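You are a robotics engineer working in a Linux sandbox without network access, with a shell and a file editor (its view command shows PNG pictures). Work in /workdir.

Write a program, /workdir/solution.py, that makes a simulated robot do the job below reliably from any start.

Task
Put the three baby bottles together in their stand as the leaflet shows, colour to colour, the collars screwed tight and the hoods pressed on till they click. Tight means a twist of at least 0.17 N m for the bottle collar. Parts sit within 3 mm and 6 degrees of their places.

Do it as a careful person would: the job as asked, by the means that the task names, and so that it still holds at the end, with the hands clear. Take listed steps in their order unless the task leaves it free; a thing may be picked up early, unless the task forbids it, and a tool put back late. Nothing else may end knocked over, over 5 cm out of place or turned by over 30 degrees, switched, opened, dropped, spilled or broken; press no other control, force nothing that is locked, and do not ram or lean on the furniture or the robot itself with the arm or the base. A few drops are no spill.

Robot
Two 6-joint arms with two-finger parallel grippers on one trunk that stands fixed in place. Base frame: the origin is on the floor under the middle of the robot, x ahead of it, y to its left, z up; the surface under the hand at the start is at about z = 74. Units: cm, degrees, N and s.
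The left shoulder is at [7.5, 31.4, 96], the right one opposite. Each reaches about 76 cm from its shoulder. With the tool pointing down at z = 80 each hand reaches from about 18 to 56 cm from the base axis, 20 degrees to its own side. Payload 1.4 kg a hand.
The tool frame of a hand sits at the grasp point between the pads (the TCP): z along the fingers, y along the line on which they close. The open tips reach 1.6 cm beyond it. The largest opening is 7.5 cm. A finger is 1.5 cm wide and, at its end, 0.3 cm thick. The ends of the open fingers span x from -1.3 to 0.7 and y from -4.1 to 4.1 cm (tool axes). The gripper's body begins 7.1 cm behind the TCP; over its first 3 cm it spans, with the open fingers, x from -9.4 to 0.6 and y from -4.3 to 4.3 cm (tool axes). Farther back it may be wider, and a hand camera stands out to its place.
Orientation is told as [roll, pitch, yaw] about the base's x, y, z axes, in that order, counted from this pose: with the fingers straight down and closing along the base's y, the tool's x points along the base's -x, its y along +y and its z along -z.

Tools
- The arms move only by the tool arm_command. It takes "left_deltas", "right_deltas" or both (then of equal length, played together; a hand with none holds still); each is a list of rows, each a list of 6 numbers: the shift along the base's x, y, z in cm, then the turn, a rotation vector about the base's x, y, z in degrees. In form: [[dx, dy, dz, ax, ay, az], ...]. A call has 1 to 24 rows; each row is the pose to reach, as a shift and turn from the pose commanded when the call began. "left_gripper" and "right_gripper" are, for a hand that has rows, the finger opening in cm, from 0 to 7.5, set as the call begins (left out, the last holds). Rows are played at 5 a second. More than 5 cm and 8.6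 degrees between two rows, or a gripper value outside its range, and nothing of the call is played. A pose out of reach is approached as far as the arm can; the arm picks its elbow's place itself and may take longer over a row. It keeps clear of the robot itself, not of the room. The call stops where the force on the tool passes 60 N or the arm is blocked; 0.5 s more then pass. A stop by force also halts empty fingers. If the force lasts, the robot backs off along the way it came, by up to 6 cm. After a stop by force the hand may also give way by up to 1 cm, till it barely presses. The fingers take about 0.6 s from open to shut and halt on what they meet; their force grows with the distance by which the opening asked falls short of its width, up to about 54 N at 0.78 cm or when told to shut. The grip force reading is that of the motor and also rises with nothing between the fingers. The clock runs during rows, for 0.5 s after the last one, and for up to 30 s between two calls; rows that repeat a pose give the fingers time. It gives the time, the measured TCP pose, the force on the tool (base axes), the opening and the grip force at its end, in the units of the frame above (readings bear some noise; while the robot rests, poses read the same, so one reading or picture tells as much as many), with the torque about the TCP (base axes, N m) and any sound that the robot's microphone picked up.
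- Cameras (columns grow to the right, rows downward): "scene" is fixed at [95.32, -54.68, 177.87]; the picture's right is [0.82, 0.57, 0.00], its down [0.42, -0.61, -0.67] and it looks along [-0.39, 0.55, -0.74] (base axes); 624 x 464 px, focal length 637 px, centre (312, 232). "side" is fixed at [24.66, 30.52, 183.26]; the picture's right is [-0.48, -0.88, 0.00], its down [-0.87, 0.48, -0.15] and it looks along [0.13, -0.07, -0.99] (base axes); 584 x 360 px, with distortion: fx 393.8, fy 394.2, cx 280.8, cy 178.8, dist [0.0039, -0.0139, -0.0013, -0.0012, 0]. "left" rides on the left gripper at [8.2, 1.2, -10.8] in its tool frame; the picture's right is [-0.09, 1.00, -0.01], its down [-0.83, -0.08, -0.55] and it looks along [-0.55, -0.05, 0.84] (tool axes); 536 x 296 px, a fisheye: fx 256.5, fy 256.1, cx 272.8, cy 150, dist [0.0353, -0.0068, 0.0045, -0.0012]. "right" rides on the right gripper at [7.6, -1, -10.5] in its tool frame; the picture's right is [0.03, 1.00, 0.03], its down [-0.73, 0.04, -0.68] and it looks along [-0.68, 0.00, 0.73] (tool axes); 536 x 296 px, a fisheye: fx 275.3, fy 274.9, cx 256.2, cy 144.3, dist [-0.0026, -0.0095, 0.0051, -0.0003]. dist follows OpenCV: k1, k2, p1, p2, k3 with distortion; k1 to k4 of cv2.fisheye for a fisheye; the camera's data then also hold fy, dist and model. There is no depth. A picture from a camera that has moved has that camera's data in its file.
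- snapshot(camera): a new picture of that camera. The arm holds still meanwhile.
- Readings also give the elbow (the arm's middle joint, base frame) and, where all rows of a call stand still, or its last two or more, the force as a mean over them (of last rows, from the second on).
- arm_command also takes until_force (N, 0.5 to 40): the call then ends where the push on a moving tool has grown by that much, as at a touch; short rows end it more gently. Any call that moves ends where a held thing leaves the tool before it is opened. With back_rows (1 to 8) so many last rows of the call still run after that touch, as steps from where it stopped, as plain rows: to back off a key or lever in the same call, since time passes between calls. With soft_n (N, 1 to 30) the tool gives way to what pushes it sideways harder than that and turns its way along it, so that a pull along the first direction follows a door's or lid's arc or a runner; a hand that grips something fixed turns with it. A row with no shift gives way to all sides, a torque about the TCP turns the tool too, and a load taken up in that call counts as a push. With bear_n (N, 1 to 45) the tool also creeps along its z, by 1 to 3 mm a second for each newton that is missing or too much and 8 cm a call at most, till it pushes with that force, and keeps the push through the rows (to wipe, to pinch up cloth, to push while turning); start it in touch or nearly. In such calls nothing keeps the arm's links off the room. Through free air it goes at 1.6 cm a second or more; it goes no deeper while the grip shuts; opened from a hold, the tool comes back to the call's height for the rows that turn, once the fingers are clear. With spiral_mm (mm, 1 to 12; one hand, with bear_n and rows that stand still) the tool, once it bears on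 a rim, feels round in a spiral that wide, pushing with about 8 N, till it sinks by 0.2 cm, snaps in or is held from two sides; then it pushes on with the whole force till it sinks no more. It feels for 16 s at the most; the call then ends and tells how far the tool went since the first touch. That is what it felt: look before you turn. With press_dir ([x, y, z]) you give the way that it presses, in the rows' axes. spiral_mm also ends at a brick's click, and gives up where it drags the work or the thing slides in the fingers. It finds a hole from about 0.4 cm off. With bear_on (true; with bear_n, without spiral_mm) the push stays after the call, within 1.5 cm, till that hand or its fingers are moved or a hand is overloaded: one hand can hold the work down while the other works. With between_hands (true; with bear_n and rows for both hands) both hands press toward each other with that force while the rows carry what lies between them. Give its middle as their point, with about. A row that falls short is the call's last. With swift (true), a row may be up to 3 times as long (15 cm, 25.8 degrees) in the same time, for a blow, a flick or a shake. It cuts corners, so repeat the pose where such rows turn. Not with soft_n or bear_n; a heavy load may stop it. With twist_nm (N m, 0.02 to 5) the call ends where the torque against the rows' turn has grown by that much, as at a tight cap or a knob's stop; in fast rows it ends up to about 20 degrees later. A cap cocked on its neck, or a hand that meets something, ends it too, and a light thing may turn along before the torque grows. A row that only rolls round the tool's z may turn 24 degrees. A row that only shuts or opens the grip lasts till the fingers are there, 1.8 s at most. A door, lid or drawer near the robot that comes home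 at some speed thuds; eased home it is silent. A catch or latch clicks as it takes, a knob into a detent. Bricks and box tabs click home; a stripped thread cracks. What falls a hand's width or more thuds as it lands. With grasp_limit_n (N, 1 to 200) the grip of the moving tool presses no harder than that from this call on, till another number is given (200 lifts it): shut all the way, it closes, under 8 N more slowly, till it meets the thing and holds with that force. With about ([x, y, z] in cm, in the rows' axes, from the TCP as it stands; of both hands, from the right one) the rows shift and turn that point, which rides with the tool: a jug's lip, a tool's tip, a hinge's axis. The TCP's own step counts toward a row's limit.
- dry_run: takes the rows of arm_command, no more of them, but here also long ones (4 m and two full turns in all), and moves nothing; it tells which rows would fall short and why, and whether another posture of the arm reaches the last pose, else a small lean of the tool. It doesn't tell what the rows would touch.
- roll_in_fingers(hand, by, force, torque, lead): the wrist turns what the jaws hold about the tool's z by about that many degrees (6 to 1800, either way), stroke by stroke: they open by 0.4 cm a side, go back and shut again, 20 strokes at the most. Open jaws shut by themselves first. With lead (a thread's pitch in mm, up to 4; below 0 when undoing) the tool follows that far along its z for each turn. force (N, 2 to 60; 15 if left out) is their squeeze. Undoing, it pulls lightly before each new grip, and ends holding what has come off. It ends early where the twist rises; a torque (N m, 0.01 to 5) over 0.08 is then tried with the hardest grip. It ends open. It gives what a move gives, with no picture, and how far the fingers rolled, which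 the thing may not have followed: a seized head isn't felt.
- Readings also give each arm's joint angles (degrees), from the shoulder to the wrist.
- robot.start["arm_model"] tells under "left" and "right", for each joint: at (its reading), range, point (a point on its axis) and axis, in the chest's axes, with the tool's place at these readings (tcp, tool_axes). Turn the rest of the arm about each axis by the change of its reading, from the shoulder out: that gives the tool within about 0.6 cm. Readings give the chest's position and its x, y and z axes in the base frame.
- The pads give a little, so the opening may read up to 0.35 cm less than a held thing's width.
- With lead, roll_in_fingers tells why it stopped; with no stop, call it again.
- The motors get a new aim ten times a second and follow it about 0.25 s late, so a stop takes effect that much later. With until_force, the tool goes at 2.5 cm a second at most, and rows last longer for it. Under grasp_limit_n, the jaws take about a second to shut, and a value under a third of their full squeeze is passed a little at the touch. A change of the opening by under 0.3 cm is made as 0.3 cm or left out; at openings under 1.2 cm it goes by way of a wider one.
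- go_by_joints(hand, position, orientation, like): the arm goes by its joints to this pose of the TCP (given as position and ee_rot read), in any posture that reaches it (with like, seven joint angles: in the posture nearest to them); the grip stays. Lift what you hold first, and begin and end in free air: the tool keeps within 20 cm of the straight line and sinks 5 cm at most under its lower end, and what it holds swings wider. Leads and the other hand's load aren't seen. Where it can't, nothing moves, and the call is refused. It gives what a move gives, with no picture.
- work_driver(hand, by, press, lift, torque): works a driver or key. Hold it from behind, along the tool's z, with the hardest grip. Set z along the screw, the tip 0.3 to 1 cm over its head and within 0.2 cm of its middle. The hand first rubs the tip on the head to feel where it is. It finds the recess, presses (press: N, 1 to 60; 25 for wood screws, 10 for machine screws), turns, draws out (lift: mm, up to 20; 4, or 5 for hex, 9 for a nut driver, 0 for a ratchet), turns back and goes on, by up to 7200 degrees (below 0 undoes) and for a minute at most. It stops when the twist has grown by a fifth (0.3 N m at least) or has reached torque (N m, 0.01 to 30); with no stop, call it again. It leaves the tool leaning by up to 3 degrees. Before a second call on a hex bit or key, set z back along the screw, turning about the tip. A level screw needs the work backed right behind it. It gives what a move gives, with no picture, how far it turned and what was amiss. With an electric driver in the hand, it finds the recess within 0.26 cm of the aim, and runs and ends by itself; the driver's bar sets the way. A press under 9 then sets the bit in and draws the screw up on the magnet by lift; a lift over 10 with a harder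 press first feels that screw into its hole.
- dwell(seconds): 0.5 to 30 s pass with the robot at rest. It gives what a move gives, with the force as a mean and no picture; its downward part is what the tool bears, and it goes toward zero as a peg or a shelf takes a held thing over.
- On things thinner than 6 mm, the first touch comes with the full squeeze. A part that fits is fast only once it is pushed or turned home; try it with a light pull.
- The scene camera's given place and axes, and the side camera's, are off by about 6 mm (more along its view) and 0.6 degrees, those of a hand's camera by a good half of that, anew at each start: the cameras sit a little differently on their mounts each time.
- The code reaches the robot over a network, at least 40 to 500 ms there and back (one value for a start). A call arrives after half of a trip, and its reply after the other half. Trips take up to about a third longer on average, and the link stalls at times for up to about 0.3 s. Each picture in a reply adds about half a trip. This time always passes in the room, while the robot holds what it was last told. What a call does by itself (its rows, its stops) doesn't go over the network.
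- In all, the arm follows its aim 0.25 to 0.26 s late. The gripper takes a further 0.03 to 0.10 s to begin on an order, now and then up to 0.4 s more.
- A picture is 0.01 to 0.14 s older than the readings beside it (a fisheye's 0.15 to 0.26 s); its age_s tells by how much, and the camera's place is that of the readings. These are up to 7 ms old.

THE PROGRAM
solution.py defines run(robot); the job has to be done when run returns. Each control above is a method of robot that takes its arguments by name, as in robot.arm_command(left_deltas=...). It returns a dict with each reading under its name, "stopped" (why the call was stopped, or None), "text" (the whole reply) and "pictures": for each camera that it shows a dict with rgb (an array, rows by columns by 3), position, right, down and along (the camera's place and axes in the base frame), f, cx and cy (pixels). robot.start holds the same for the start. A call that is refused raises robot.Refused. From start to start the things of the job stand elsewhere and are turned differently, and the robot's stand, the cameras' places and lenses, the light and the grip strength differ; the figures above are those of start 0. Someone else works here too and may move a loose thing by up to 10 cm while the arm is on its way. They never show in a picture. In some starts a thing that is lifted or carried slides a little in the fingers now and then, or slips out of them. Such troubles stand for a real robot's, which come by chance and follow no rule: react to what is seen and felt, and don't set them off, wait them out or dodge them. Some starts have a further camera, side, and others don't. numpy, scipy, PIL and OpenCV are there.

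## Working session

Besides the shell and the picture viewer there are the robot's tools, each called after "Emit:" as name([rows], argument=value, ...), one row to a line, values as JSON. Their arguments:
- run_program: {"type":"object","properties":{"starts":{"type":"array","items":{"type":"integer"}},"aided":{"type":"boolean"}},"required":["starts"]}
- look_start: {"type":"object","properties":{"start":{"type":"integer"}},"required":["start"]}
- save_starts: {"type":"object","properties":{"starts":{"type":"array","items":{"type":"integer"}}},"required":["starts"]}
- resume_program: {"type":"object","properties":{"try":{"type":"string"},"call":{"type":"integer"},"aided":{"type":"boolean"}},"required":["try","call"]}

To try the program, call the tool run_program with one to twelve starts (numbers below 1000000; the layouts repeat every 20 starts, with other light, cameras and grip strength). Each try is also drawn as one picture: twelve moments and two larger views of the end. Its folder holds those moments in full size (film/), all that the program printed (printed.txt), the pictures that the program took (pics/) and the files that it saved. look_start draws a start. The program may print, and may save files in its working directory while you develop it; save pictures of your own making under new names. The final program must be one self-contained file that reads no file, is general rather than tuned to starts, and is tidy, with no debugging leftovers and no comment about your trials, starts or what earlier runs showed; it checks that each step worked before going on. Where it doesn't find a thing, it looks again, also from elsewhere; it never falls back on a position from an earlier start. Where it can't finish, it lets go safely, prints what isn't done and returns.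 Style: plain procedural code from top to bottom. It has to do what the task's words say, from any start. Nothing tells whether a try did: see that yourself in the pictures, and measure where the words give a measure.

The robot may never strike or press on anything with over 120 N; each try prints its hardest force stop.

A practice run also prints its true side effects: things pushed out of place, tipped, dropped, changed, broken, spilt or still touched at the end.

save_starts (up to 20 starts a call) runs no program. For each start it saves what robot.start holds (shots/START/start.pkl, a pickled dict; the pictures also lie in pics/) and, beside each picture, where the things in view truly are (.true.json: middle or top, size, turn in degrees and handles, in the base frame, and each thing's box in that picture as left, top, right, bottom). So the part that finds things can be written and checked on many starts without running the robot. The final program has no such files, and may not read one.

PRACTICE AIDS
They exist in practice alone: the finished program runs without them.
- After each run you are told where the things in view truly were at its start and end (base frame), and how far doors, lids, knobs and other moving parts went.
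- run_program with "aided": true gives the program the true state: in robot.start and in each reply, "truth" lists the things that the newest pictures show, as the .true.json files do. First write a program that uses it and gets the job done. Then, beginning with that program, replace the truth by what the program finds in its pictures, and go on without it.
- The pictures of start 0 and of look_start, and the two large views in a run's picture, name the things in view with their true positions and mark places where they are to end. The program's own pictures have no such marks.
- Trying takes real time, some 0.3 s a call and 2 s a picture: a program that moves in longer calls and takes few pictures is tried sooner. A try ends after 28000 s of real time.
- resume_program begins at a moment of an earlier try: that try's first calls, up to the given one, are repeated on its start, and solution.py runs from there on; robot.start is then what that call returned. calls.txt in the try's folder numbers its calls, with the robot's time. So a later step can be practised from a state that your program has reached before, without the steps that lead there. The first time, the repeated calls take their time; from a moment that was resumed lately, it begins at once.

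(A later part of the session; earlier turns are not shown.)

Emit:
run_program(starts=[40,41,42,43,44,45,46,47,48,49], aided=true)

```text
start 40: the program ran to its end; ended at 1089 s after 843 calls; force stops 0; side effects: none; picture: runs/030_start40/film.png
truly, at the start (base frame, cm): bottle stand middle [43.0, 29.2, 75.7], turned -83.0 degrees; vented baby bottle middle [31.8, 44.2, 80.1], turned -93.0 degrees; vent tube middle [40.8, 52.7, 80.4], turned 99.0 degrees; latex teat middle [55.7, -3.7, 75.9], turned -58.0 degrees; vented baby bottle middle [29.1, 54.9, 80.1], turned -68.0 degrees; vent tube middle [41.1, 59.2, 80.4], turned 161.0 degrees; latex teat middle [33.0, -2.4, 75.9], turned -85.0 degrees; vented baby bottle middle [25.9, 64.5, 80.1], turned -68.0 degrees; vent tube middle [41.3, 65.7, 80.4], turned -18.0 degrees; latex teat middle [50.0, 6.3, 75.9], turned -71.0 degrees; bottle collar middle [41.0, 8.1, 75.0], turned -64.0 degrees; bottle hood middle [58.0, -12.2, 76.4], turned -104.0 degrees; bottle collar middle [44.9, -4.2, 75.0], turned -93.0 degrees; bottle hood middle [49.3, -16.8, 76.4], turned -123.0 degrees; bottle collar middle [39.3, -14.4, 75.0], turned -68.0 degrees; bottle hood middle [33.0, 5.9, 76.4], turned -90.0 degrees
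truly, at the end (base frame, cm): bottle stand middle [42.8, 29.2, 75.7], turned -84.0 degrees; vented baby bottle middle [41.8, 37.6, 80.9], turned -135.0 degrees; vent tube middle [41.8, 37.6, 83.4], turned 48.0 degrees; latex teat middle [43.5, 20.9, 89.1], turned 28.0 degrees; vented baby bottle middle [42.8, 29.4, 80.9], turned -167.0 degrees; vent tube middle [42.8, 29.4, 83.4], turned 66.0 degrees; latex teat middle [41.8, 37.6, 89.1], turned -100.0 degrees; vented baby bottle middle [43.6, 20.9, 80.9], turned -83.0 degrees; vent tube middle [43.5, 20.9, 83.4], turned -11.0 degrees; latex teat middle [42.9, 29.5, 89.1], turned -102.0 degrees; bottle collar middle [41.8, 37.6, 86.7], turned 135.0 degrees; bottle hood middle [41.8, 37.6, 89.4], turned -34.0 degrees; bottle collar middle [42.8, 29.4, 86.7], turned 80.0 degrees; bottle hood middle [42.8, 29.4, 89.4], turned -78.0 degrees; bottle collar middle [43.6, 20.9, 86.7], turned -174.0 degrees; bottle hood middle [43.6, 20.9, 89.4], turned -61.0 degrees

start 41: the program ran to its end; ended at 1314 s after 781 calls; force stops 0; side effects: none; picture: runs/030_start41/film.png
truly, at the start (base frame, cm): bottle stand middle [45.0, 19.5, 76.0], turned -111.0 degrees; vented baby bottle middle [35.1, 65.5, 80.4], turned -113.0 degrees; vent tube middle [46.3, 48.8, 80.8], turned 125.0 degrees; latex teat middle [29.0, 9.8, 76.2], turned -63.0 degrees; vented baby bottle middle [28.7, 44.3, 80.4], turned -109.0 degrees; vent tube middle [45.7, 61.8, 80.8], turned 73.0 degrees; latex teat middle [31.1, -8.3, 76.2], turned -75.0 degrees; vented baby bottle middle [31.0, 52.0, 80.4], turned -75.0 degrees; vent tube middle [46.0, 55.3, 80.8], turned 52.0 degrees; latex teat middle [32.4, -13.7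, 76.2], turned -65.0 degrees; bottle collar middle [41.3, -9.3, 75.4], turned -134.0 degrees; bottle hood middle [50.0, 2.7, 76.8], turned -58.0 degrees; bottle collar middle [36.6, -17.4, 75.4], turned -102.0 degrees; bottle hood middle [57.2, -2.2, 76.8], turned -78.0 degrees; bottle collar middle [41.7, -0.7, 75.4], turned -76.0 degrees; bottle hood middle [50.6, -7.4, 76.8], turned -84.0 degrees
truly, at the end (base frame, cm): bottle stand middle [44.9, 19.5, 76.0], turned -111.0 degrees; vented baby bottle middle [47.8, 27.4, 81.2], turned 164.0 degrees; vent tube middle [47.8, 27.4, 83.8], turned 69.0 degrees; latex teat middle [47.8, 27.4, 89.4], turned -51.0 degrees; vented baby bottle middle [44.9, 19.6, 81.2], turned -152.0 degrees; vent tube middle [44.9, 19.6, 83.8], turned 51.0 degrees; latex teat middle [44.9, 19.6, 89.4], turned -11.0 degrees; vented baby bottle middle [41.8, 11.5, 81.2], turned -180.0 degrees; vent tube middle [41.8, 11.5, 83.8], turned -51.0 degrees; latex teat middle [41.8, 11.5, 89.4], turned -80.0 degrees; bottle collar middle [47.8, 27.4, 87.0], turned 58.0 degrees; bottle hood middle [47.8, 27.4, 89.7], turned -60.0 degrees; bottle collar middle [44.9, 19.6, 87.0], turned 151.0 degrees; bottle hood middle [44.9, 19.6, 89.7], turned -48.0 degrees; bottle collar middle [41.8, 11.5, 87.0], turned 76.0 degrees; bottle hood middle [41.8, 11.5, 89.7], turned -72.0 degrees

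start 42: the program ran to its end; ended at 1165 s after 972 calls; force stops 0; side effects: none; picture: runs/030_start42/film.png
truly, at the start (base frame, cm): bottle stand middle [44.4, 17.1, 75.0], turned -93.0 degrees; vented baby bottle middle [43.1, 51.1, 79.4], turned -141.0 degrees; vent tube middle [60.4, 44.5, 79.7], turned 140.0 degrees; latex teat middle [32.7, -5.5, 75.2], turned -101.0 degrees; vented baby bottle middle [46.5, 42.1, 79.4], turned -100.0 degrees; vent tube middle [57.9, 57.2, 79.7], turned -99.0 degrees; latex teat middle [36.3, -11.9, 75.2], turned -92.0 degrees; vented baby bottle middle [31.9, 29.2, 79.4], turned -94.0 degrees; vent tube middle [59.1, 50.9, 79.7], turned 144.0 degrees; latex teat middle [30.4, -18.3, 75.2], turned -74.0 degrees; bottle collar middle [44.8, -8.7, 74.3], turned -76.0 degrees; bottle hood middle [56.5, -5.1, 75.7], turned -107.0 degrees; bottle collar middle [45.8, -1.6, 74.3], turned -121.0 degrees; bottle hood middle [52.3, -21.5, 75.7], turned -86.0 degrees; bottle collar middle [41.2, -24.6, 74.3], turned -55.0 degrees; bottle hood middle [57.2, 7.0, 75.7], turned -92.0 degrees
truly, at the end (base frame, cm): bottle stand middle [44.3, 17.2, 75.0], turned -93.0 degrees; vented baby bottle middle [44.6, 25.6, 80.2], turned -149.0 degrees; vent tube middle [44.7, 25.6, 82.7], turned 147.0 degrees; latex teat middle [44.7, 25.6, 88.4], turned -27.0 degrees; vented baby bottle middle [44.2, 17.2, 80.2], turned -171.0 degrees; vent tube middle [44.1, 17.2, 82.7], turned -145.0 degrees; latex teat middle [44.1, 17.2, 88.4], turned -55.0 degrees; vented baby bottle middle [43.8, 8.7, 80.2], turned -166.0 degrees; vent tube middle [43.9, 8.6, 82.7], turned 66.0 degrees; latex teat middle [43.9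, 8.6, 88.4], turned -69.0 degrees; bottle collar middle [44.6, 25.6, 85.9], turned -176.0 degrees; bottle hood middle [44.6, 25.6, 88.6], turned -94.0 degrees; bottle collar middle [44.2, 17.2, 85.9], turned 62.0 degrees; bottle hood middle [44.2, 17.2, 88.6], turned -51.0 degrees; bottle collar middle [43.8, 8.7, 85.9], turned 156.0 degrees; bottle hood middle [43.8, 8.7, 88.6], turned -52.0 degrees

start 43: the program ran to its end; ended at 759 s after 607 calls; force stops 0; side effects: yellow collar is still touched; picture: runs/030_start43/film.png
truly, at the start (base frame, cm): bottle stand middle [41.1, 20.5, 76.1], turned -100.0 degrees; vented baby bottle middle [35.4, 60.2, 80.5], turned -128.0 degrees; vent tube middle [46.2, 60.8, 80.8], turned -34.0 degrees; latex teat middle [30.0, 8.3, 76.3], turned -89.0 degrees; vented baby bottle middle [25.5, 32.8, 80.5], turned -102.0 degrees; vent tube middle [44.0, 54.7, 80.8], turned 63.0 degrees; latex teat middle [30.3, 2.3, 76.3], turned -123.0 degrees; vented baby bottle middle [22.1, 50.4, 80.5], turned -98.0 degrees; vent tube middle [41.7, 48.6, 80.8], turned -149.0 degrees; latex teat middle [31.4, -18.3, 76.3], turned -79.0 degrees; bottle collar middle [38.4, -1.4, 75.4], turned -105.0 degrees; bottle hood middle [52.7, -14.2, 76.8], turned -63.0 degrees; bottle collar middle [44.3, -19.5, 75.4], turned -65.0 degrees; bottle hood middle [59.4, 4.1, 76.8], turned -85.0 degrees; bottle collar middle [41.2, -8.2, 75.4], turned -90.0 degrees; bottle hood middle [55.5, -4.3, 76.8], turned -77.0 degrees
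truly, at the end (base frame, cm): bottle stand middle [41.1, 20.5, 76.1], turned -100.0 degrees; vented baby bottle middle [42.5, 28.9, 81.3], turned 98.0 degrees; vent tube middle [42.4, 29.0, 83.8], turned -163.0 degrees; latex teat middle [42.5, 28.9, 89.5], turned -134.0 degrees; vented baby bottle middle [41.0, 20.4, 81.3], turned -152.0 degrees; vent tube middle [41.0, 20.3, 83.8], turned 150.0 degrees; latex teat middle [40.9, 20.2, 89.5], turned 53.0 degrees; vented baby bottle middle [39.7, 12.2, 81.3], turned 170.0 degrees; vent tube middle [39.7, 12.2, 83.8], turned 157.0 degrees; latex teat middle [39.6, 12.3, 89.5], turned -56.0 degrees; bottle collar middle [42.5, 28.9, 87.1], turned 28.0 degrees; bottle hood middle [52.7, -14.2, 76.8], turned -63.0 degrees; bottle collar middle [30.3, 26.0, 81.2], turned -22.0 degrees; bottle hood middle [59.4, 4.1, 76.8], turned -85.0 degrees; bottle collar middle [41.2, -8.2, 75.4], turned -90.0 degrees; bottle hood middle [55.5, -4.3, 76.8], turned -77.0 degrees

start 44: the program ran to its end; ended at 1122 s after 967 calls; force stops 0; side effects: none; picture: runs/030_start44/film.png
truly, at the start (base frame, cm): bottle stand middle [45.9, 29.1, 76.1], turned -100.0 degrees; vented baby bottle middle [33.9, 59.2, 80.5], turned -103.0 degrees; vent tube middle [54.1, 50.0, 80.9], turned 22.0 degrees; latex teat middle [34.2, 16.6, 76.3], turned -125.0 degrees; vented baby bottle middle [29.8, 38.1, 80.5], turned -72.0 degrees; vent tube middle [49.8, 55.0, 80.9], turned 10.0 degrees; latex teat middle [32.9, 1.9, 76.3], turned -44.0 degrees; vented baby bottle middle [28.8, 54.0, 80.5], turned -58.0 degrees; vent tube middle [45.6, 59.9, 80.9], turned 132.0 degrees; latex teat middle [29.0, -5.3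, 76.3], turned -58.0 degrees; bottle collar middle [43.4, -17.4, 75.5], turned -103.0 degrees; bottle hood middle [54.2, -16.8, 76.8], turned -85.0 degrees; bottle collar middle [43.6, -6.3, 75.5], turned -117.0 degrees; bottle hood middle [44.5, 3.0, 76.8], turned -68.0 degrees; bottle collar middle [38.3, -0.7, 75.5], turned -107.0 degrees; bottle hood middle [51.2, -3.0, 76.8], turned -90.0 degrees
truly, at the end (base frame, cm): bottle stand middle [46.0, 29.1, 76.1], turned -100.0 degrees; vented baby bottle middle [47.5, 37.4, 81.3], turned -119.0 degrees; vent tube middle [47.4, 37.4, 83.9], turned -56.0 degrees; latex teat middle [47.5, 37.4, 89.5], turned -142.0 degrees; vented baby bottle middle [46.1, 29.1, 81.3], turned -65.0 degrees; vent tube middle [46.2, 29.1, 83.9], turned -4.0 degrees; latex teat middle [46.2, 29.1, 89.5], turned 23.0 degrees; vented baby bottle middle [44.6, 20.8, 81.3], turned -156.0 degrees; vent tube middle [44.6, 20.8, 83.9], turned 79.0 degrees; latex teat middle [44.7, 20.8, 89.5], turned -21.0 degrees; bottle collar middle [47.5, 37.4, 87.1], turned -148.0 degrees; bottle hood middle [47.5, 37.4, 89.8], turned 5.0 degrees; bottle collar middle [46.1, 29.1, 87.1], turned 123.0 degrees; bottle hood middle [46.1, 29.1, 89.8], turned -35.0 degrees; bottle collar middle [44.6, 20.8, 87.1], turned 9.0 degrees; bottle hood middle [44.6, 20.8, 89.8], turned -68.0 degrees

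start 45: the program ran to its end; ended at 1343 s after 1014 calls; force stops 0; side effects: none; picture: runs/030_start45/film.png
truly, at the start (base frame, cm): bottle stand middle [42.7, 12.9, 76.6], turned -99.0 degrees; vented baby bottle middle [36.3, 44.2, 81.0], turned -125.0 degrees; vent tube middle [49.9, 53.7, 81.3], turned -114.0 degrees; latex teat middle [29.6, 0.0, 76.8], turned -93.0 degrees; vented baby bottle middle [38.8, 55.6, 81.0], turned -76.0 degrees; vent tube middle [48.7, 47.3, 81.3], turned -27.0 degrees; latex teat middle [28.6, -6.9, 76.8], turned -118.0 degrees; vented baby bottle middle [36.3, 36.7, 81.0], turned -66.0 degrees; vent tube middle [47.5, 40.9, 81.3], turned -131.0 degrees; latex teat middle [28.9, -13.2, 76.8], turned -85.0 degrees; bottle collar middle [37.2, -24.4, 75.9], turned -88.0 degrees; bottle hood middle [62.4, -16.6, 77.3], turned -111.0 degrees; bottle collar middle [32.0, 7.0, 75.9], turned -111.0 degrees; bottle hood middle [39.7, -9.0, 77.3], turned -108.0 degrees; bottle collar middle [36.6, -14.3, 75.9], turned -76.0 degrees; bottle hood middle [52.6, -10.9, 77.3], turned -103.0 degrees
truly, at the end (base frame, cm): bottle stand middle [42.7, 12.9, 76.6], turned -99.0 degrees; vented baby bottle middle [44.0, 21.4, 81.8], turned -144.0 degrees; vent tube middle [44.1, 21.4, 84.3], turned -121.0 degrees; latex teat middle [44.1, 21.4, 90.0], turned -30.0 degrees; vented baby bottle middle [42.6, 12.8, 81.8], turned -90.0 degrees; vent tube middle [42.6, 12.8, 84.3], turned -8.0 degrees; latex teat middle [42.6, 12.8, 90.0], turned -48.0 degrees; vented baby bottle middle [41.3, 4.7, 81.8], turned -56.0 degrees; vent tube middle [41.4, 4.7, 84.3], turned -102.0 degrees; latex teat middle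 [41.4, 4.7, 90.0], turned 38.0 degrees; bottle collar middle [44.0, 21.4, 87.6], turned 172.0 degrees; bottle hood middle [44.0, 21.4, 90.3], turned -26.0 degrees; bottle collar middle [42.6, 12.8, 87.6], turned 78.0 degrees; bottle hood middle [42.6, 12.8, 90.3], turned -84.0 degrees; bottle collar middle [41.3, 4.6, 87.6], turned -173.0 degrees; bottle hood middle [41.3, 4.6, 90.3], turned -99.0 degrees

start 46: the program ran to its end; ended at 1148 s after 892 calls; force stops 0; side effects: none; picture: runs/030_start46/film.png
truly, at the start (base frame, cm): bottle stand middle [47.7, 21.3, 75.2], turned -129.0 degrees; vented baby bottle middle [31.7, 62.1, 79.6], turned -59.0 degrees; vent tube middle [53.9, 52.7, 79.9], turned -24.0 degrees; latex teat middle [56.6, -2.5, 75.4], turned -65.0 degrees; vented baby bottle middle [35.3, 30.9, 79.6], turned -72.0 degrees; vent tube middle [46.6, 41.9, 79.9], turned -157.0 degrees; latex teat middle [31.4, 0.1, 75.4], turned -81.0 degrees; vented baby bottle middle [30.0, 48.9, 79.6], turned -81.0 degrees; vent tube middle [50.2, 47.3, 79.9], turned -79.0 degrees; latex teat middle [49.3, -3.3, 75.4], turned -116.0 degrees; bottle collar middle [42.6, -8.8, 74.5], turned -79.0 degrees; bottle hood middle [51.1, -18.5, 75.9], turned -123.0 degrees; bottle collar middle [38.7, -0.4, 74.5], turned -88.0 degrees; bottle hood middle [34.5, -6.8, 75.9], turned -108.0 degrees; bottle collar middle [42.1, -21.0, 74.5], turned -44.0 degrees; bottle hood middle [33.9, -17.7, 75.9], turned -82.0 degrees
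truly, at the end (base frame, cm): bottle stand middle [47.6, 21.4, 75.2], turned -129.0 degrees; vented baby bottle middle [52.8, 28.0, 80.4], turned -113.0 degrees; vent tube middle [52.7, 28.0, 82.9], turned -52.0 degrees; latex teat middle [42.2, 14.8, 88.6], turned -49.0 degrees; vented baby bottle middle [47.6, 21.5, 80.4], turned -45.0 degrees; vent tube middle [47.7, 21.5, 82.9], turned 156.0 degrees; latex teat middle [52.7, 28.0, 88.6], turned -40.0 degrees; vented baby bottle middle [42.3, 14.8, 80.4], turned 166.0 degrees; vent tube middle [42.2, 14.8, 82.9], turned -162.0 degrees; latex teat middle [47.6, 21.5, 88.6], turned -112.0 degrees; bottle collar middle [52.8, 28.0, 86.1], turned 157.0 degrees; bottle hood middle [52.8, 28.0, 88.8], turned -55.0 degrees; bottle collar middle [47.6, 21.5, 86.1], turned 50.0 degrees; bottle hood middle [47.6, 21.5, 88.8], turned -68.0 degrees; bottle collar middle [42.3, 14.8, 86.1], turned 124.0 degrees; bottle hood middle [42.3, 14.8, 88.8], turned -47.0 degrees

start 47: the program ran to its end; ended at 1262 s after 962 calls; force stops 0; side effects: none; picture: runs/030_start47/film.png
truly, at the start (base frame, cm): bottle stand middle [48.4, 19.2, 75.0], turned -103.0 degrees; vented baby bottle middle [31.3, 35.3, 79.4], turned -99.0 degrees; vent tube middle [54.2, 59.2, 79.8], turned 159.0 degrees; latex teat middle [26.3, 6.2, 75.2], turned -95.0 degrees; vented baby bottle middle [32.1, 46.7, 79.4], turned -99.0 degrees; vent tube middle [49.2, 47.1, 79.8], turned 91.0 degrees; latex teat middle [26.7, -9.3, 75.2], turned -50.0 degrees; vented baby bottle middle [30.0, 61.6, 79.4], turned -43.0 degrees; vent tube middle [51.7, 53.2, 79.8], turned -176.0 degrees; latex teat middle [26.4,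 -14.8, 75.2], turned -99.0 degrees; bottle collar middle [39.5, -21.2, 74.4], turned -95.0 degrees; bottle hood middle [40.0, -2.7, 75.8], turned -91.0 degrees; bottle collar middle [37.3, 6.3, 74.4], turned -120.0 degrees; bottle hood middle [55.7, -7.4, 75.8], turned -89.0 degrees; bottle collar middle [39.1, -10.6, 74.4], turned -92.0 degrees; bottle hood middle [57.6, 6.1, 75.8], turned -58.0 degrees
truly, at the end (base frame, cm): bottle stand middle [47.9, 19.2, 75.0], turned -102.0 degrees; vented baby bottle middle [49.7, 27.7, 80.2], turned -18.0 degrees; vent tube middle [49.6, 27.6, 82.8], turned 114.0 degrees; latex teat middle [43.5, 29.9, 74.4], turned 27.0 degrees; vented baby bottle middle [47.9, 19.3, 80.2], turned -104.0 degrees; vent tube middle [47.9, 19.3, 82.8], turned 99.0 degrees; latex teat middle [47.9, 19.4, 88.4], turned 46.0 degrees; vented baby bottle middle [46.0, 11.1, 80.2], turned -179.0 degrees; vent tube middle [46.0, 11.0, 82.8], turned 104.0 degrees; latex teat middle [45.9, 11.1, 88.4], turned -93.0 degrees; bottle collar middle [49.7, 27.7, 86.0], turned -126.0 degrees; bottle hood middle [49.7, 27.7, 88.7], turned -48.0 degrees; bottle collar middle [47.9, 19.3, 86.0], turned 57.0 degrees; bottle hood middle [47.9, 19.3, 88.7], turned -66.0 degrees; bottle collar middle [46.0, 11.1, 86.0], turned 86.0 degrees; bottle hood middle [46.0, 11.1, 88.7], turned -94.0 degrees

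start 48: the program ran to its end; ended at 1133 s after 850 calls; force stops 0; side effects: none; picture: runs/030_start48/film.png
truly, at the start (base frame, cm): bottle stand middle [49.2, 22.7, 76.0], turned -93.0 degrees; vented baby bottle middle [37.0, 54.8, 80.4], turned -82.0 degrees; vent tube middle [53.0, 63.0, 80.8], turned 160.0 degrees; latex teat middle [28.9, 1.2, 76.2], turned -82.0 degrees; vented baby bottle middle [24.3, 33.5, 80.4], turned -93.0 degrees; vent tube middle [59.6, 51.8, 80.8], turned 74.0 degrees; latex teat middle [35.3, -4.4, 76.2], turned -62.0 degrees; vented baby bottle middle [30.3, 51.7, 80.4], turned -86.0 degrees; vent tube middle [56.3, 57.4, 80.8], turned 11.0 degrees; latex teat middle [34.4, -18.4, 76.2], turned -83.0 degrees; bottle collar middle [41.7, -5.9, 75.4], turned -95.0 degrees; bottle hood middle [39.5, 0.7, 76.7], turned -100.0 degrees; bottle collar middle [31.0, 9.2, 75.4], turned -125.0 degrees; bottle hood middle [62.7, -18.0, 76.7], turned -119.0 degrees; bottle collar middle [40.2, -16.7, 75.4], turned -95.0 degrees; bottle hood middle [49.8, -9.4, 76.7], turned -77.0 degrees
truly, at the end (base frame, cm): bottle stand middle [49.1, 22.8, 76.0], turned -93.0 degrees; vented baby bottle middle [49.6, 31.4, 81.2], turned -141.0 degrees; vent tube middle [49.7, 31.4, 83.8], turned 104.0 degrees; latex teat middle [49.7, 31.3, 89.4], turned -42.0 degrees; vented baby bottle middle [49.1, 22.8, 81.2], turned -94.0 degrees; vent tube middle [49.2, 22.8, 83.8], turned 50.0 degrees; latex teat middle [49.2, 22.8, 89.4], turned 27.0 degrees; vented baby bottle middle [48.8, 14.4, 81.2], turned -147.0 degrees; vent tube middle [48.9, 14.3, 83.8], turned -8.0 degrees; latex teat middle [48.9, 14.3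, 89.4], turned -9.0 degrees; bottle collar middle [49.6, 31.4, 87.0], turned 111.0 degrees; bottle hood middle [49.6, 31.4, 89.7], turned -54.0 degrees; bottle collar middle [49.1, 22.8, 87.0], turned 90.0 degrees; bottle hood middle [49.1, 22.8, 89.7], turned -21.0 degrees; bottle collar middle [48.8, 14.4, 87.0], turned 150.0 degrees; bottle hood middle [48.8, 14.4, 89.7], turned -56.0 degrees

start 49: the program ran to its end; ended at 1434 s after 931 calls; force stops 0; side effects: none; picture: runs/030_start49/film.png
truly, at the start (base frame, cm): bottle stand middle [47.2, 15.3, 76.4], turned -116.0 degrees; vented baby bottle middle [33.5, 40.8, 80.8], turned -119.0 degrees; vent tube middle [51.6, 51.2, 81.1], turned -134.0 degrees; latex teat middle [27.6, -2.5, 76.6], turned -84.0 degrees; vented baby bottle middle [32.3, 50.3, 80.8], turned -51.0 degrees; vent tube middle [46.7, 39.2, 81.1], turned 19.0 degrees; latex teat middle [54.1, -0.1, 76.6], turned -75.0 degrees; vented baby bottle middle [33.3, 60.1, 80.8], turned -79.0 degrees; vent tube middle [49.2, 45.2, 81.1], turned -40.0 degrees; latex teat middle [56.4, -13.9, 76.6], turned -118.0 degrees; bottle collar middle [30.1, 6.9, 75.7], turned -90.0 degrees; bottle hood middle [33.8, -14.1, 77.1], turned -116.0 degrees; bottle collar middle [43.2, -8.6, 75.7], turned -71.0 degrees; bottle hood middle [33.9, -5.1, 77.1], turned -100.0 degrees; bottle collar middle [41.4, -26.6, 75.7], turned -119.0 degrees; bottle hood middle [41.1, -2.8, 77.1], turned -66.0 degrees
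truly, at the end (base frame, cm): bottle stand middle [47.0, 15.4, 76.4], turned -116.0 degrees; vented baby bottle middle [50.6, 23.0, 81.6], turned -86.0 degrees; vent tube middle [50.6, 23.0, 84.1], turned -105.0 degrees; latex teat middle [50.6, 23.0, 89.8], turned 41.0 degrees; vented baby bottle middle [46.9, 15.4, 81.6], turned -133.0 degrees; vent tube middle [47.0, 15.4, 84.1], turned -24.0 degrees; latex teat middle [47.0, 15.4, 89.8], turned -114.0 degrees; vented baby bottle middle [43.2, 7.7, 81.6], turned -172.0 degrees; vent tube middle [43.2, 7.7, 84.1], turned -101.0 degrees; latex teat middle [43.2, 7.8, 89.8], turned -89.0 degrees; bottle collar middle [50.6, 23.0, 87.4], turned -172.0 degrees; bottle hood middle [50.6, 23.0, 90.1], turned -66.0 degrees; bottle collar middle [46.9, 15.4, 87.4], turned 125.0 degrees; bottle hood middle [46.9, 15.4, 90.1], turned -116.0 degrees; bottle collar middle [43.2, 7.7, 87.4], turned 98.0 degrees; bottle hood middle [43.2, 7.7, 90.1], turned -54.0 degrees
```

```bash
cd /workdir && ls && wc -l src/* && cat dev/sum.sh dev/lg.sh dev/mk.sh && ls runs 2>/dev/null | tail -3
```

```text
dev
pics
runs
shots
solution.py
src
start0
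tmp
  133 src/a_head.py
  115 src/b_kin.py
  183 src/c_move.py
  468 src/d_see.py
  203 src/e_find.py
  216 src/f_plan.py
  433 src/g_work.py
  127 src/h_job.py
 1878 total
#!/bin/bash
# sum.sh RUN: troubles per start
for d in $(ls -dv /workdir/runs/$(printf %03d $1)_start*); do echo "== ${d##*/}"; grep "TROUBLE\|SLID\|DONE\|heard\|REFUSED\|FALLEN\|Error\|NOTE" $d/log.txt | grep -v "Trying again\|Not done\|heard: snap'\]" | sed 's/; the commanded pose is now the measured one//; s/truetilt/tt/' | cut -c1-${2:-170} | head -${3:-8}; done
#!/bin/bash
# lg.sh RUN/START FROM TO [WIDTH]
awk -v a=$2 -v b=$3 '{n=substr($1,2)+0} n>=a&&n<=b' /workdir/runs/$(printf %03d ${1%/*})_start${1#*/}/log.txt | sed 's/truetilt/tt/g; s/; the commanded pose is now the measured one//; s/  */ /g' | cut -c1-${4:-200}
#!/bin/bash
cd /workdir; cat src/[a-y]_*.py dev/hooks.py "$@" > solution.py; python3 -c "import ast;ast.parse(open('solution.py').read())"
030_start47
030_start48
030_start49
```

```bash
cd /workdir && cat src/a_head.py src/b_kin.py src/c_move.py
```

```text
"""Put three baby bottles together in their stand.

Frames: the robot is commanded in its base frame.  Everything else is worked out
in the table frame, which has the base frame's axes and z = 0 on the table top.
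Lengths are in cm; angles are in radians unless a name or a comment says degrees.
"""
import copy
import itertools

import cv2
import numpy as np
from scipy.linalg import block_diag
from scipy.spatial.transform import Rotation

HANDS = ("left", "right")
OTHER = {"left": "right", "right": "left"}
COLOURS = ("green", "yellow", "pink")
UP = np.array([0.0, 0.0, 1.0])

# ---------------------------------------------------------------- the arms

TABLE_HEIGHT = 74.0
SHOULDER = {"left": np.array([6.0, 30.0, 96.0]), "right": np.array([6.0, -30.0, 96.0])}
TOOL_DOWN = np.diag([-1.0, 1.0, -1.0])
WRIST_TO_TCP = np.array([4.4, 0.0, 16.635])
# Joints: swivel, shoulder, elbow, wrist pitch, wrist side, roll.
LOWER = np.radians([-140, -88, 25, -88, -88, -118])
UPPER = np.radians([140, 118, 175, 88, 88, 118])
DEAD_BAND = np.radians([0.2, 0.65, 0.6, 0.55, 0.5, 0.4])
SLIP = np.radians([0.24, 0.42, 0.4, 0.42, 0.36, 0.3])  # how far a joint jumps when it breaks loose
STIFFNESS = np.array([80.0, 80.0, 80.0, 10.0, 10.0, 10.0])  # N m per radian
PLAY_WIDTH = np.radians(0.17)
SHOULDER_ONLY = np.array([0, 1, 0, 0, 0, 0])

# Sections of a finger: tool z, how far it reaches along tool x, its inner and its outer face.
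FINGER = np.array([[1.55, -0.5, 0.01, 0.17], [0.65, -1.4, 0.01, 0.33], [-0.5, -2.4, 0.04, 0.53],
                   [-1.5, -3.25, 0.11, 0.7], [-5.35, -8.2, 0.3, 2.35], [-6.15, -9.4, 0.3, 2.35]])
FINGER_BACK = 0.75
PAD = np.array([-0.1, 0.0, 0.8])  # where a held part's axis crosses the pads, in the tool frame
# Opposite corners of the beam that the arms stand on, and of their two columns.
BODY = np.array([[[-12, -42, 8.5], [16, 42, 15.5]], [[0, 23.5, 15], [13.3, 36.5, 27]], [[0, -36.5, 15], [13.3, -23.5, 27]]])

# High poses, as swivel (degrees), distance from the shoulder, pitch and twist (degrees), and height if not the usual.
PARK = {"left": (35, 26, 5, 0, 26.5), "right": (-25, 26, 5, 0, 26.5)}
SURVEY = {"left": [(40, 19, 20, -20), (62, 22, -3, 0), (50, 34, 10, 20), (30, 28, 0, -20), (24, 37, 5, -20),
                   (20, 19, -5, -20), (10, 28, 20, -20), (0, 37, 15, -20), (0, 17, 20, 0), (-10, 28, 0, 20),
                   (-20, 37, 5, 20), (-30, 45, 15, -20), (-30, 28, 25, 20), (-20, 19, 22, 20)],
          "right": [(10, 25, 22, 20), (20, 17, 15, 0), (20, 37, 10, 20), (40, 28, 5, -20), (40, 20, 20, -20)]}

# What makes the true hand differ from the read one; the pictures estimate all of it.
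BASE, OFFSET, SAG, PLAY, DRIFT, MOUNT = (slice(k, k + 6) for k in range(0, 36, 6))
CALIBRATION = np.r_[0, 0, -0.25, np.radians([0, -0.85, 0]),
                    np.radians([0, 0, 0.5, 0, 0, 0]),
                    np.radians([0, 0.05, -0.05, 0.55, 0.9, 0]),
                    np.radians([0.15, 0.05, 0.03, 0.03, 0.1, 0.05]),
                    np.zeros(12)]
CALIBRATION_SD = np.r_[1.0, 0.3, 0.3, np.radians([0.2, 0.35, 0.05]),
                       np.radians([0.5, 0.45, 0.6, 2.5, 1.9, 2.5]),
                       np.radians([0, 0.03, 0.12, 0.2, 0.3, 0]),
                       np.radians([0.03, 0.03, 0.02, 0.02, 0.03, 0.02]),
                       np.radians([0.04, 0.05, 0.05, 0.07, 0.07, 0.07]),
                       0.32, 0.24, 0.4, np.radians([0.3, 0.3, 0.3])]

# ---------------------------------------------------------------- the parts

# Half outlines (radius, height) of the round parts, from the bottom up.
PROFILE = {
    "bottle": np.array([[0, 0], [2.26, 0], [2.46, 0.33], [2.54, 3.0], [2.55, 8.2], [2.49, 9.04], [2.28, 9.7],
                        [1.84, 10.4], [1.77, 12.22], [0, 12.22]]),
    "vent": np.array([[0, -8.55], [0.43, -8.55], [0.48, -3.1], [1.42, -0.85], [1.42, -0.03], [1.77, -0.03],
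                      [1.77, 0.15], [0.89, 0.15], [0.89, 1.26], [0.73, 1.38], [0, 1.38]]),
    "teat": np.array([[0, -0.02], [1.78, -0.02], [1.77, 0.2], [1.3, 0.21], [1.32, 1.26], [1.19, 1.76],
                      [0.55, 2.61], [0.53, 3.03], [0.54, 3.51], [0.37, 3.74], [0, 3.8]]),
    "collar": np.array([[0, 0], [2.25, 0], [2.28, 1.1], [2.17, 1.48], [1.99, 2.06], [0, 2.06]]),
    "hood": np.array([[0, 0], [2.28, 0], [2.29, 2.42], [2.22, 3.19], [2.14, 3.77], [1.9, 4.22],
                      [1.68, 4.53], [1.21, 4.71], [0, 4.8]]),
}
# Further circles that show on a part: radius, height, and whether they lie on its top.
MARKINGS = {"bottle": [(2.56, 2.97, False), (2.55, 3.32, False), (2.55, 7.42, False), (2.55, 8.5, False),
                       (1.53, 12.22, True)],
            "vent": [(0.37, 1.38, True)], "teat": [], "collar": [(1.41, 2.06, True)], "hood": []}
# The parts as stacks of cylinders (radius, bottom, top), for keeping clear of them.
SOLID = {"bottle": [(2.55, 0, 9.7), (1.9, 0, 12.2)], "vent": [(1.76, -0.8, 0.15), (0.84, -8.55, 1.35)],
         "teat": [(1.77, 0, 0.2), (1.34, 0, 1.9), (0.7, 0, 3.8)], "collar": [(2.28, 0, 2.1)],
         "hood": [(2.31, 0, 4.8)]}
STAND_SIZE = np.array([13.52, 4.51, 3.33])  # half length, half width, height
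RACK_SIZE = np.array([11.0, 2.6, 10.0])
HOLE_PITCH, HOLE_RADIUS = 8.5, 2.59

# For the search: the part of the table to go through, the heights of what doesn't stand on the table itself,
# and the circles (radius, height) that show each kind's colour.
WORK_AREA = np.array([[16, -42], [76, 82]])
REST = {"vent": RACK_SIZE[2] + 0.05, "hole": STAND_SIZE[2]}
PAINT = {"collar": (2.1, 1.7), "hood": (2.0, 4.0), "teat": (1.0, 2.0), "bottle": (2.56, 7.95), "vent": (0.89, 0.6),
         "hole": (0, 0)}
SHADE = {"green": "green", "yellow": "yellow", "pink": "pink", "tan": "yellow"}
LEAST_LIKENESS = {"collar": 0.45, "hood": 0.45, "teat": 0.43, "bottle": 0.28, "vent": 0.36, "hole": 0.45}

VOTE = {True: 1, None: 0, False: -1}  # a picture bears a thing out, doesn't tell, or denies it
BLUR = 0.3  # pixels by which an outline may seem larger or smaller than it is

# The leaflet's order, and each part's height once it is in its place.
SEAT = {"bottle": 0.78, "vent": 13.0, "teat": 13.17, "collar": 11.62, "hood": 12.95}
# Heights of a part over its place: where it is lined up on its way down, where it has entered, where it is let go.
WAY_DOWN = {"bottle": (4.2, 2.2, 0.1), "vent": (9.6, 0.2, 0.2), "teat": (3.0, 0.7, 0.7),
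            "collar": (6.4, 1.3, 0.5), "hood": (5.2, 0.3, 0.3)}
STUCK = {"bottle": 1.8, "vent": 0.9, "collar": 0.9, "hood": 0.5}  # a part that stays higher than this has met a rim
ASIDE = (0, 0, 0.14, -0.14, 0.28, -0.28)  # how far ahead of its place a part is aimed, attempt by attempt
# Per kind: the fingertips' height on the part, the opening that it reads there,
# the opening to come with, and the squeeze in N.
GRIP = {"bottle": (7.0, 4.95, 7.5, 25), "vent": (0.35, 1.75, 4.0, 6), "teat": (0.6, 2.66, 4.5, 5),
        "collar": (0.3, 4.51, 6.2, 200), "hood": (1.2, 4.52, 6.4, 15)}
SOFT = ("vent", "teat", "hood")  # the jaws squash these
MOST_PITCH = {"bottle": 54, "vent": 58, "teat": 30, "collar": 34, "hood": 38}  # degrees, for putting a part in its place
EMPTY = 0.6  # jaws that shut to less than this hold nothing
ROUND_TEAT = 2.3  # the opening at which a held teat is round enough to go over the vent
THREAD, THREAD_LEAD = 560, 0.29 / 360  # degrees that run a collar down, and cm for each
TIGHT = 0.5  # N m as the wrist reads it, friction included; well over what the collar needs

# The link to the robot with its newest reading, each arm's state, the things on the table,
# the fixed boxes to keep clear of, the parts in each hole, the covariance of all estimates, and the steps done.
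LINK = {}
ARM = {}
THINGS = []
BOXES = {}
STACKS = {}
BELIEF = {}
DONE = set()


class Trouble(Exception):
    """A step could not be done."""

# ================================================================ geometry

def turn(vector):
    """Rotation matrix of a rotation vector."""
    return cv2.Rodrigues(np.asarray(vector, float))[0]


def turn_vector(matrix):
    return Rotation.from_matrix(matrix).as_rotvec()


def about(axis, angle):
    """Rotation matrix about the x, y or z axis (0, 1, 2)."""
    return turn(np.eye(3)[axis] * angle)


def unit(vector):
    return vector / (np.linalg.norm(vector, axis=-1, keepdims=True) + 1e-12)


def tool_axes(yaw, pitch):
    """Tool axes with level jaws, the fingers leaning forward by pitch from straight down."""
    return about(2, yaw) @ about(1, -pitch) @ TOOL_DOWN


def bearing(hand, point):
    return np.arctan2(point[1] - SHOULDER[hand][1], point[0] - SHOULDER[hand][0])


# ================================================================ kinematics

def chain(hand, q):
    """Joint places and axes, the TCP and the tool axes in the base frame."""
    swivel = about(2, q[0])
    upper = swivel @ about(1, q[1])
    fore = upper @ about(1, q[2] - np.pi / 2)
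    wrist = fore @ about(1, q[3] - np.pi / 2)
    palm = wrist @ about(0, q[4])
    tool = palm @ about(2, q[5]) @ TOOL_DOWN
    links = [SHOULDER[hand], swivel @ [2, 0, 0], upper @ [0, 0, 26.4], fore @ [24.5, 0, 6],
             wrist @ [0, 0, -7.395], np.zeros(3)]
    places = np.cumsum(links, axis=0)
    axes = np.array([UP, swivel[:, 1], swivel[:, 1], swivel[:, 1], wrist[:, 0], palm[:, 2]])
    return places, axes, places[5] + tool @ WRIST_TO_TCP, tool


def forward(hand, q):
    return chain(hand, q)[2:]


def inverse(hand, point, axes):
    """Joint angles for a pose in the base frame, or None beyond the arm's length."""
    wrist = point - axes @ WRIST_TO_TCP - SHOULDER[hand]
    swivel = np.arctan2(wrist[1], wrist[0])
    m = about(2, -swivel) @ axes @ TOOL_DOWN
    pitch = np.arctan2(m[0, 2], m[2, 2])
    x = np.hypot(wrist[0], wrist[1]) - 2 + 7.395 * np.sin(pitch)
    z = wrist[2] + 7.395 * np.cos(pitch)
    fore = np.hypot(24.5, 6)
    cosine = (x * x + z * z - 26.4 ** 2 - fore ** 2) / (2 * 26.4 * fore)
    if abs(cosine) > 1:
        return None
    bend = np.arccos(cosine)
    shoulder = np.arctan2(x, z) - np.arctan2(fore * np.sin(bend), 26.4 + fore * cosine)
    elbow = bend + np.arctan2(6, 24.5)
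    return np.array([swivel, shoulder, elbow, pitch - shoulder - elbow + np.pi,
                     np.arcsin(np.clip(-m[1, 2], -1, 1)), np.arctan2(m[1, 0], m[1, 1])])


def jacobian(hand, q):
    """Motion of the TCP (metres, radians) per radian of each joint."""
    places, axes, tcp, _ = chain(hand, q)
    return np.vstack([np.cross(axes, tcp - places).T / 100, axes.T])


def weight_torques(hand, q):
    """Roughly what the arm's own weight puts on each joint, in N m."""
    places, axes, _, tool = chain(hand, q)
    centres = np.array([places[0], places[1:3].mean(0), places[2:4].mean(0),
                        0.3 * places[3] + 0.7 * places[4], places[4] + tool @ [0, 0, 2],
                        places[4] + tool @ [1, 0, 8]])
    weights = -0.098 * np.array([0, 1.2, 0.9, 0.45, 0.4, 0.6])[:, None] * UP
    return np.array([axes[j] @ np.cross(centres[j:] - places[j], weights[j:]).sum(0)
                     for j in range(6)])


def joint_errors(cal, torques, play):
    return cal[OFFSET] + cal[SAG] * torques + cal[PLAY] * play + cal[DRIFT]


def true_hand(hand, cal, q, torques, play):
    """The TCP and tool axes in the table frame, for joints that read q."""
    point, axes = forward(hand, q + joint_errors(cal, torques, play))
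    lean = turn(cal[BASE][3:])
    return (SHOULDER[hand] + cal[BASE][:3] - TABLE_HEIGHT * UP + lean @ (point - SHOULDER[hand]),
            lean @ axes)


def hand_pose(hand):
    arm = ARM[hand]
    return true_hand(hand, arm["cal"], arm["q"], weight_torques(hand, arm["q"]), arm["play"])


def joints_for(hand, point, axes, margin=0.03):
    """What the joints must read for a pose in the table frame; None if it is out of reach."""
    cal = ARM[hand]["cal"]
    back = turn(-cal[BASE][3:])
    origin = SHOULDER[hand] + cal[BASE][:3] - TABLE_HEIGHT * UP
    q = inverse(hand, SHOULDER[hand] + back @ (point - origin), back @ axes)
    if q is None:
        return None
    q = q - joint_errors(cal, weight_torques(hand, q), 0.0)
    return q if np.all(q > LOWER + margin) and np.all(q < UPPER - margin) else None


# ================================================================ moving

def take_reading(reply):
    """Note the newest reading, and follow each joint's play and drift."""
    LINK["now"] = reply
    LINK["clicks"] += any(sound in str(reply.get("heard")) for sound in ("snap", "click"))
    for hand, arm in ARM.items():
        axes = Rotation.from_euler("xyz", reply[hand + "_ee_rot"], degrees=True).as_matrix()
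        q = inverse(hand, np.array(reply[hand + "_position"], float), axes @ TOOL_DOWN)
        if q is None:
            continue
        step = q - arm["q"]
        step[np.abs(step) < np.radians(0.02)] = 0
        arm["q"] = q
        arm["play"] = np.clip(arm["play"] - step / PLAY_WIDTH, -1, 1)
        keep = np.exp(-np.sqrt(np.abs(step) / np.radians(8)))
        rows = arm["index"][DRIFT]
        cov = BELIEF["cov"]
        arm["cal"][DRIFT] *= keep
        cov[rows] *= keep[:, None]
        cov[:, rows] *= keep
        cov[rows, rows] += (1 - keep ** 2) * CALIBRATION_SD[DRIFT] ** 2


def jaw_width(hand):
    return LINK["now"][hand + "_gripper_width"]


def wrench(hand):
    return np.r_[LINK["now"][hand + "_force"], LINK["now"][hand + "_moment"]]


def anchor(hand):
    """After a call that ended early: make the motors aim at the very pose that they read."""
    now, robot = LINK["now"], LINK["robot"]
    ARM[hand]["aim"] = ARM[hand]["q"]
    try:
        take_reading(robot.go_by_joints(hand=hand, position=now[hand + "_position"],
                                        orientation=now[hand + "_ee_rot"], like=now[hand + "_joint angles"]))
    except robot.Refused:
        pass


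def play_aims(hand, aims, opening=None, **options):
    """Send the motors' aim through these joint angles, one row each."""
    arm = ARM[hand]
    for first in range(0, len(aims), 24):
        part = aims[first:first + 24]
        point, axes = forward(hand, arm["aim"])
        rows = []
        for aim in part:
            row_point, row_axes = forward(hand, aim)
            rows.append(np.r_[row_point - point, np.degrees(turn_vector(row_axes @ axes.T))].tolist())
        order = {hand + "_deltas": rows, **options}
        if opening is not None:
            order[hand + "_gripper"] = float(opening)
        reply = LINK["robot"].arm_command(**order)
        take_reading(reply)
        arm["aim"] = np.array(part[-1])
        if reply["stopped"] or any("out of reach" in key for key in reply):
            for each in HANDS:
                anchor(each)
            raise Trouble(reply["stopped"] or "the %s arm fell short of a pose" % hand)


def in_rows(hand, waypoints, speed, start=None):
    """Rows from the present aim, or from start, through these joint angles, at most speed cm apart."""
    rows, last = [], ARM[hand]["aim"] if start is None else start
    for goal in waypoints:
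        count = 1
        while True:
            steps = np.linspace(last, goal, count + 1)
            poses = [forward(hand, q) for q in steps]
            worst = max(max(np.linalg.norm(b[0] - a[0]) / speed,
                            np.linalg.norm(turn_vector(b[1] @ a[1].T)) / np.radians(7.5))
                        for a, b in zip(poses, poses[1:]))
            if worst <= 1:
                break
            count = max(count + 1, int(count * worst))
        rows += list(steps[1:])
        last = goal
    return rows


def line_joints(hand, start, goal, spacing):
    """Joint angles along the straight line between two poses; None if it leaves the reach."""
    twist = turn_vector(goal[1] @ start[1].T)
    length = max(np.linalg.norm(goal[0] - start[0]) / spacing, np.linalg.norm(twist) / np.radians(6.5))
    count = max(1, int(np.ceil(length)))
    path = [joints_for(hand, start[0] + k * (goal[0] - start[0]), turn(k * twist) @ start[1],
                       0.03 if k == 1 else 0.01) for k in np.linspace(0, 1, count + 1)[1:]]
    return None if any(q is None for q in path) else path


def with_lead(hand, path, share=0.75):
    """Aims that lead each moving joint by its friction and its play, so that it keeps to the path."""
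    arm = ARM[hand]
    slack = arm["cal"][PLAY]
    last, side, aims = arm["q"] + slack * arm["play"], np.zeros(6), []
    for q in path:
        moves = np.abs(q - last) > np.radians(0.05)
        side = np.where(moves, np.sign(q - last), side)
        last = np.where(moves, q, last)
        aims.append(np.where(side == 0, arm["q"], q + side * (slack + share * DEAD_BAND)))
    return aims


def follow(hand, path, opening=None):
    play_aims(hand, in_rows(hand, with_lead(hand, path), 4.8), opening)


def eased_aim(hand):
    """The present aim, taken back so far that no joint is about to slip."""
    arm = ARM[hand]
    return arm["q"] + np.clip(arm["aim"] - arm["q"], -0.4 * DEAD_BAND, 0.4 * DEAD_BAND)


def settle(hand, point, axes, within, lever=PAD, movable=1):
    """Bring the point that rides at lever from the TCP to its place, by the fewest slips of the joints."""
    arm, goal = ARM[hand], joints_for(hand, point, axes, 0.0)
    if goal is None:
        return
    motion = jacobian(hand, goal).T
    effect = np.c_[(100 * motion[:, :3] + np.cross(motion[:, 3:], axes @ lever)) * [1, 1, 0.5], 2.5 * motion[:, 3:]]
    for nudge in range(14):
        slack = arm["cal"][PLAY]
        miss = (goal - arm["q"] - slack * arm["play"]) * movable
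        nearest = np.round((miss + slack * (np.sign(miss) + arm["play"])) / SLIP)
        slips = np.array(list(itertools.product(*({0, n - 1, n, n + 1} for n in nearest)))) * movable
        moves = slips * SLIP + slack * (np.clip(arm["play"] - slips * SLIP / PLAY_WIDTH, -1, 1) - arm["play"])
        best = slips[np.argmin(np.linalg.norm((moves - miss) @ effect, axis=1) + 0.012 * (slips != 0).sum(1))]
        if np.linalg.norm(miss @ effect) <= within * (1 + nudge / 12) or not best.any():
            return
        side = np.sign(best)
        lead = np.clip((arm["aim"] - arm["q"]) * side + 0.45 * SLIP, 0.85 * DEAD_BAND, 2.5 * DEAD_BAND)
        aim = np.where(best == 0, eased_aim(hand), arm["q"] + side * (lead - SLIP) + best * SLIP)
        play_aims(hand, in_rows(hand, [np.clip(aim, LOWER, UPPER)], 0.8))


def swung_up(hand, point, axes, height):
    """The pose from which the shoulder alone lowers the hand by this height to the given one."""
    q = joints_for(hand, point, axes)
    if q is None:
        raise Trouble("the %s hand cannot reach a pose" % hand)
    q = q + SHOULDER_ONLY * height / (100 * jacobian(hand, q)[2, 1])
    return true_hand(hand, ARM[hand]["cal"], q, weight_torques(hand, q), 0.0)


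def go(hand, point, axes, speed=3.5, within=None, opening=None, lever=PAD):
    """Move the hand in a straight line; with within, end that close to the pose."""
    path = line_joints(hand, hand_pose(hand), (point, axes), speed)
    if path is None:
        raise Trouble("the %s hand cannot reach a pose" % hand)
    follow(hand, path, opening)
    if within is not None:
        settle(hand, point, axes, within, lever)


def rise(hand, height):
    point, axes = hand_pose(hand)
    go(hand, point + height * UP, axes, speed=1.5)


def set_jaws(hand, opening, force=200):
    """Open or shut the jaws. A soft part's first touch may end the call, which is then made again."""
    rows = 5 if opening else 8 if force >= 8 else 14
    for _ in range(3):
        try:
            return play_aims(hand, in_rows(hand, [eased_aim(hand)] * rows, 2.0), opening, grasp_limit_n=force)
        except Trouble:
            pass
    raise Trouble("the %s jaws do not come to rest" % hand)


def bearing_down(hand, q, force):
    """The aim that makes the hand at q push down with this force."""
    return q - jacobian(hand, q)[2] * force / STIFFNESS


def press(hand, force):
    """Push down where the hand is; a force of zero lets the arm relax."""
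    play_aims(hand, in_rows(hand, [bearing_down(hand, ARM[hand]["q"], force)], 0.8))
```

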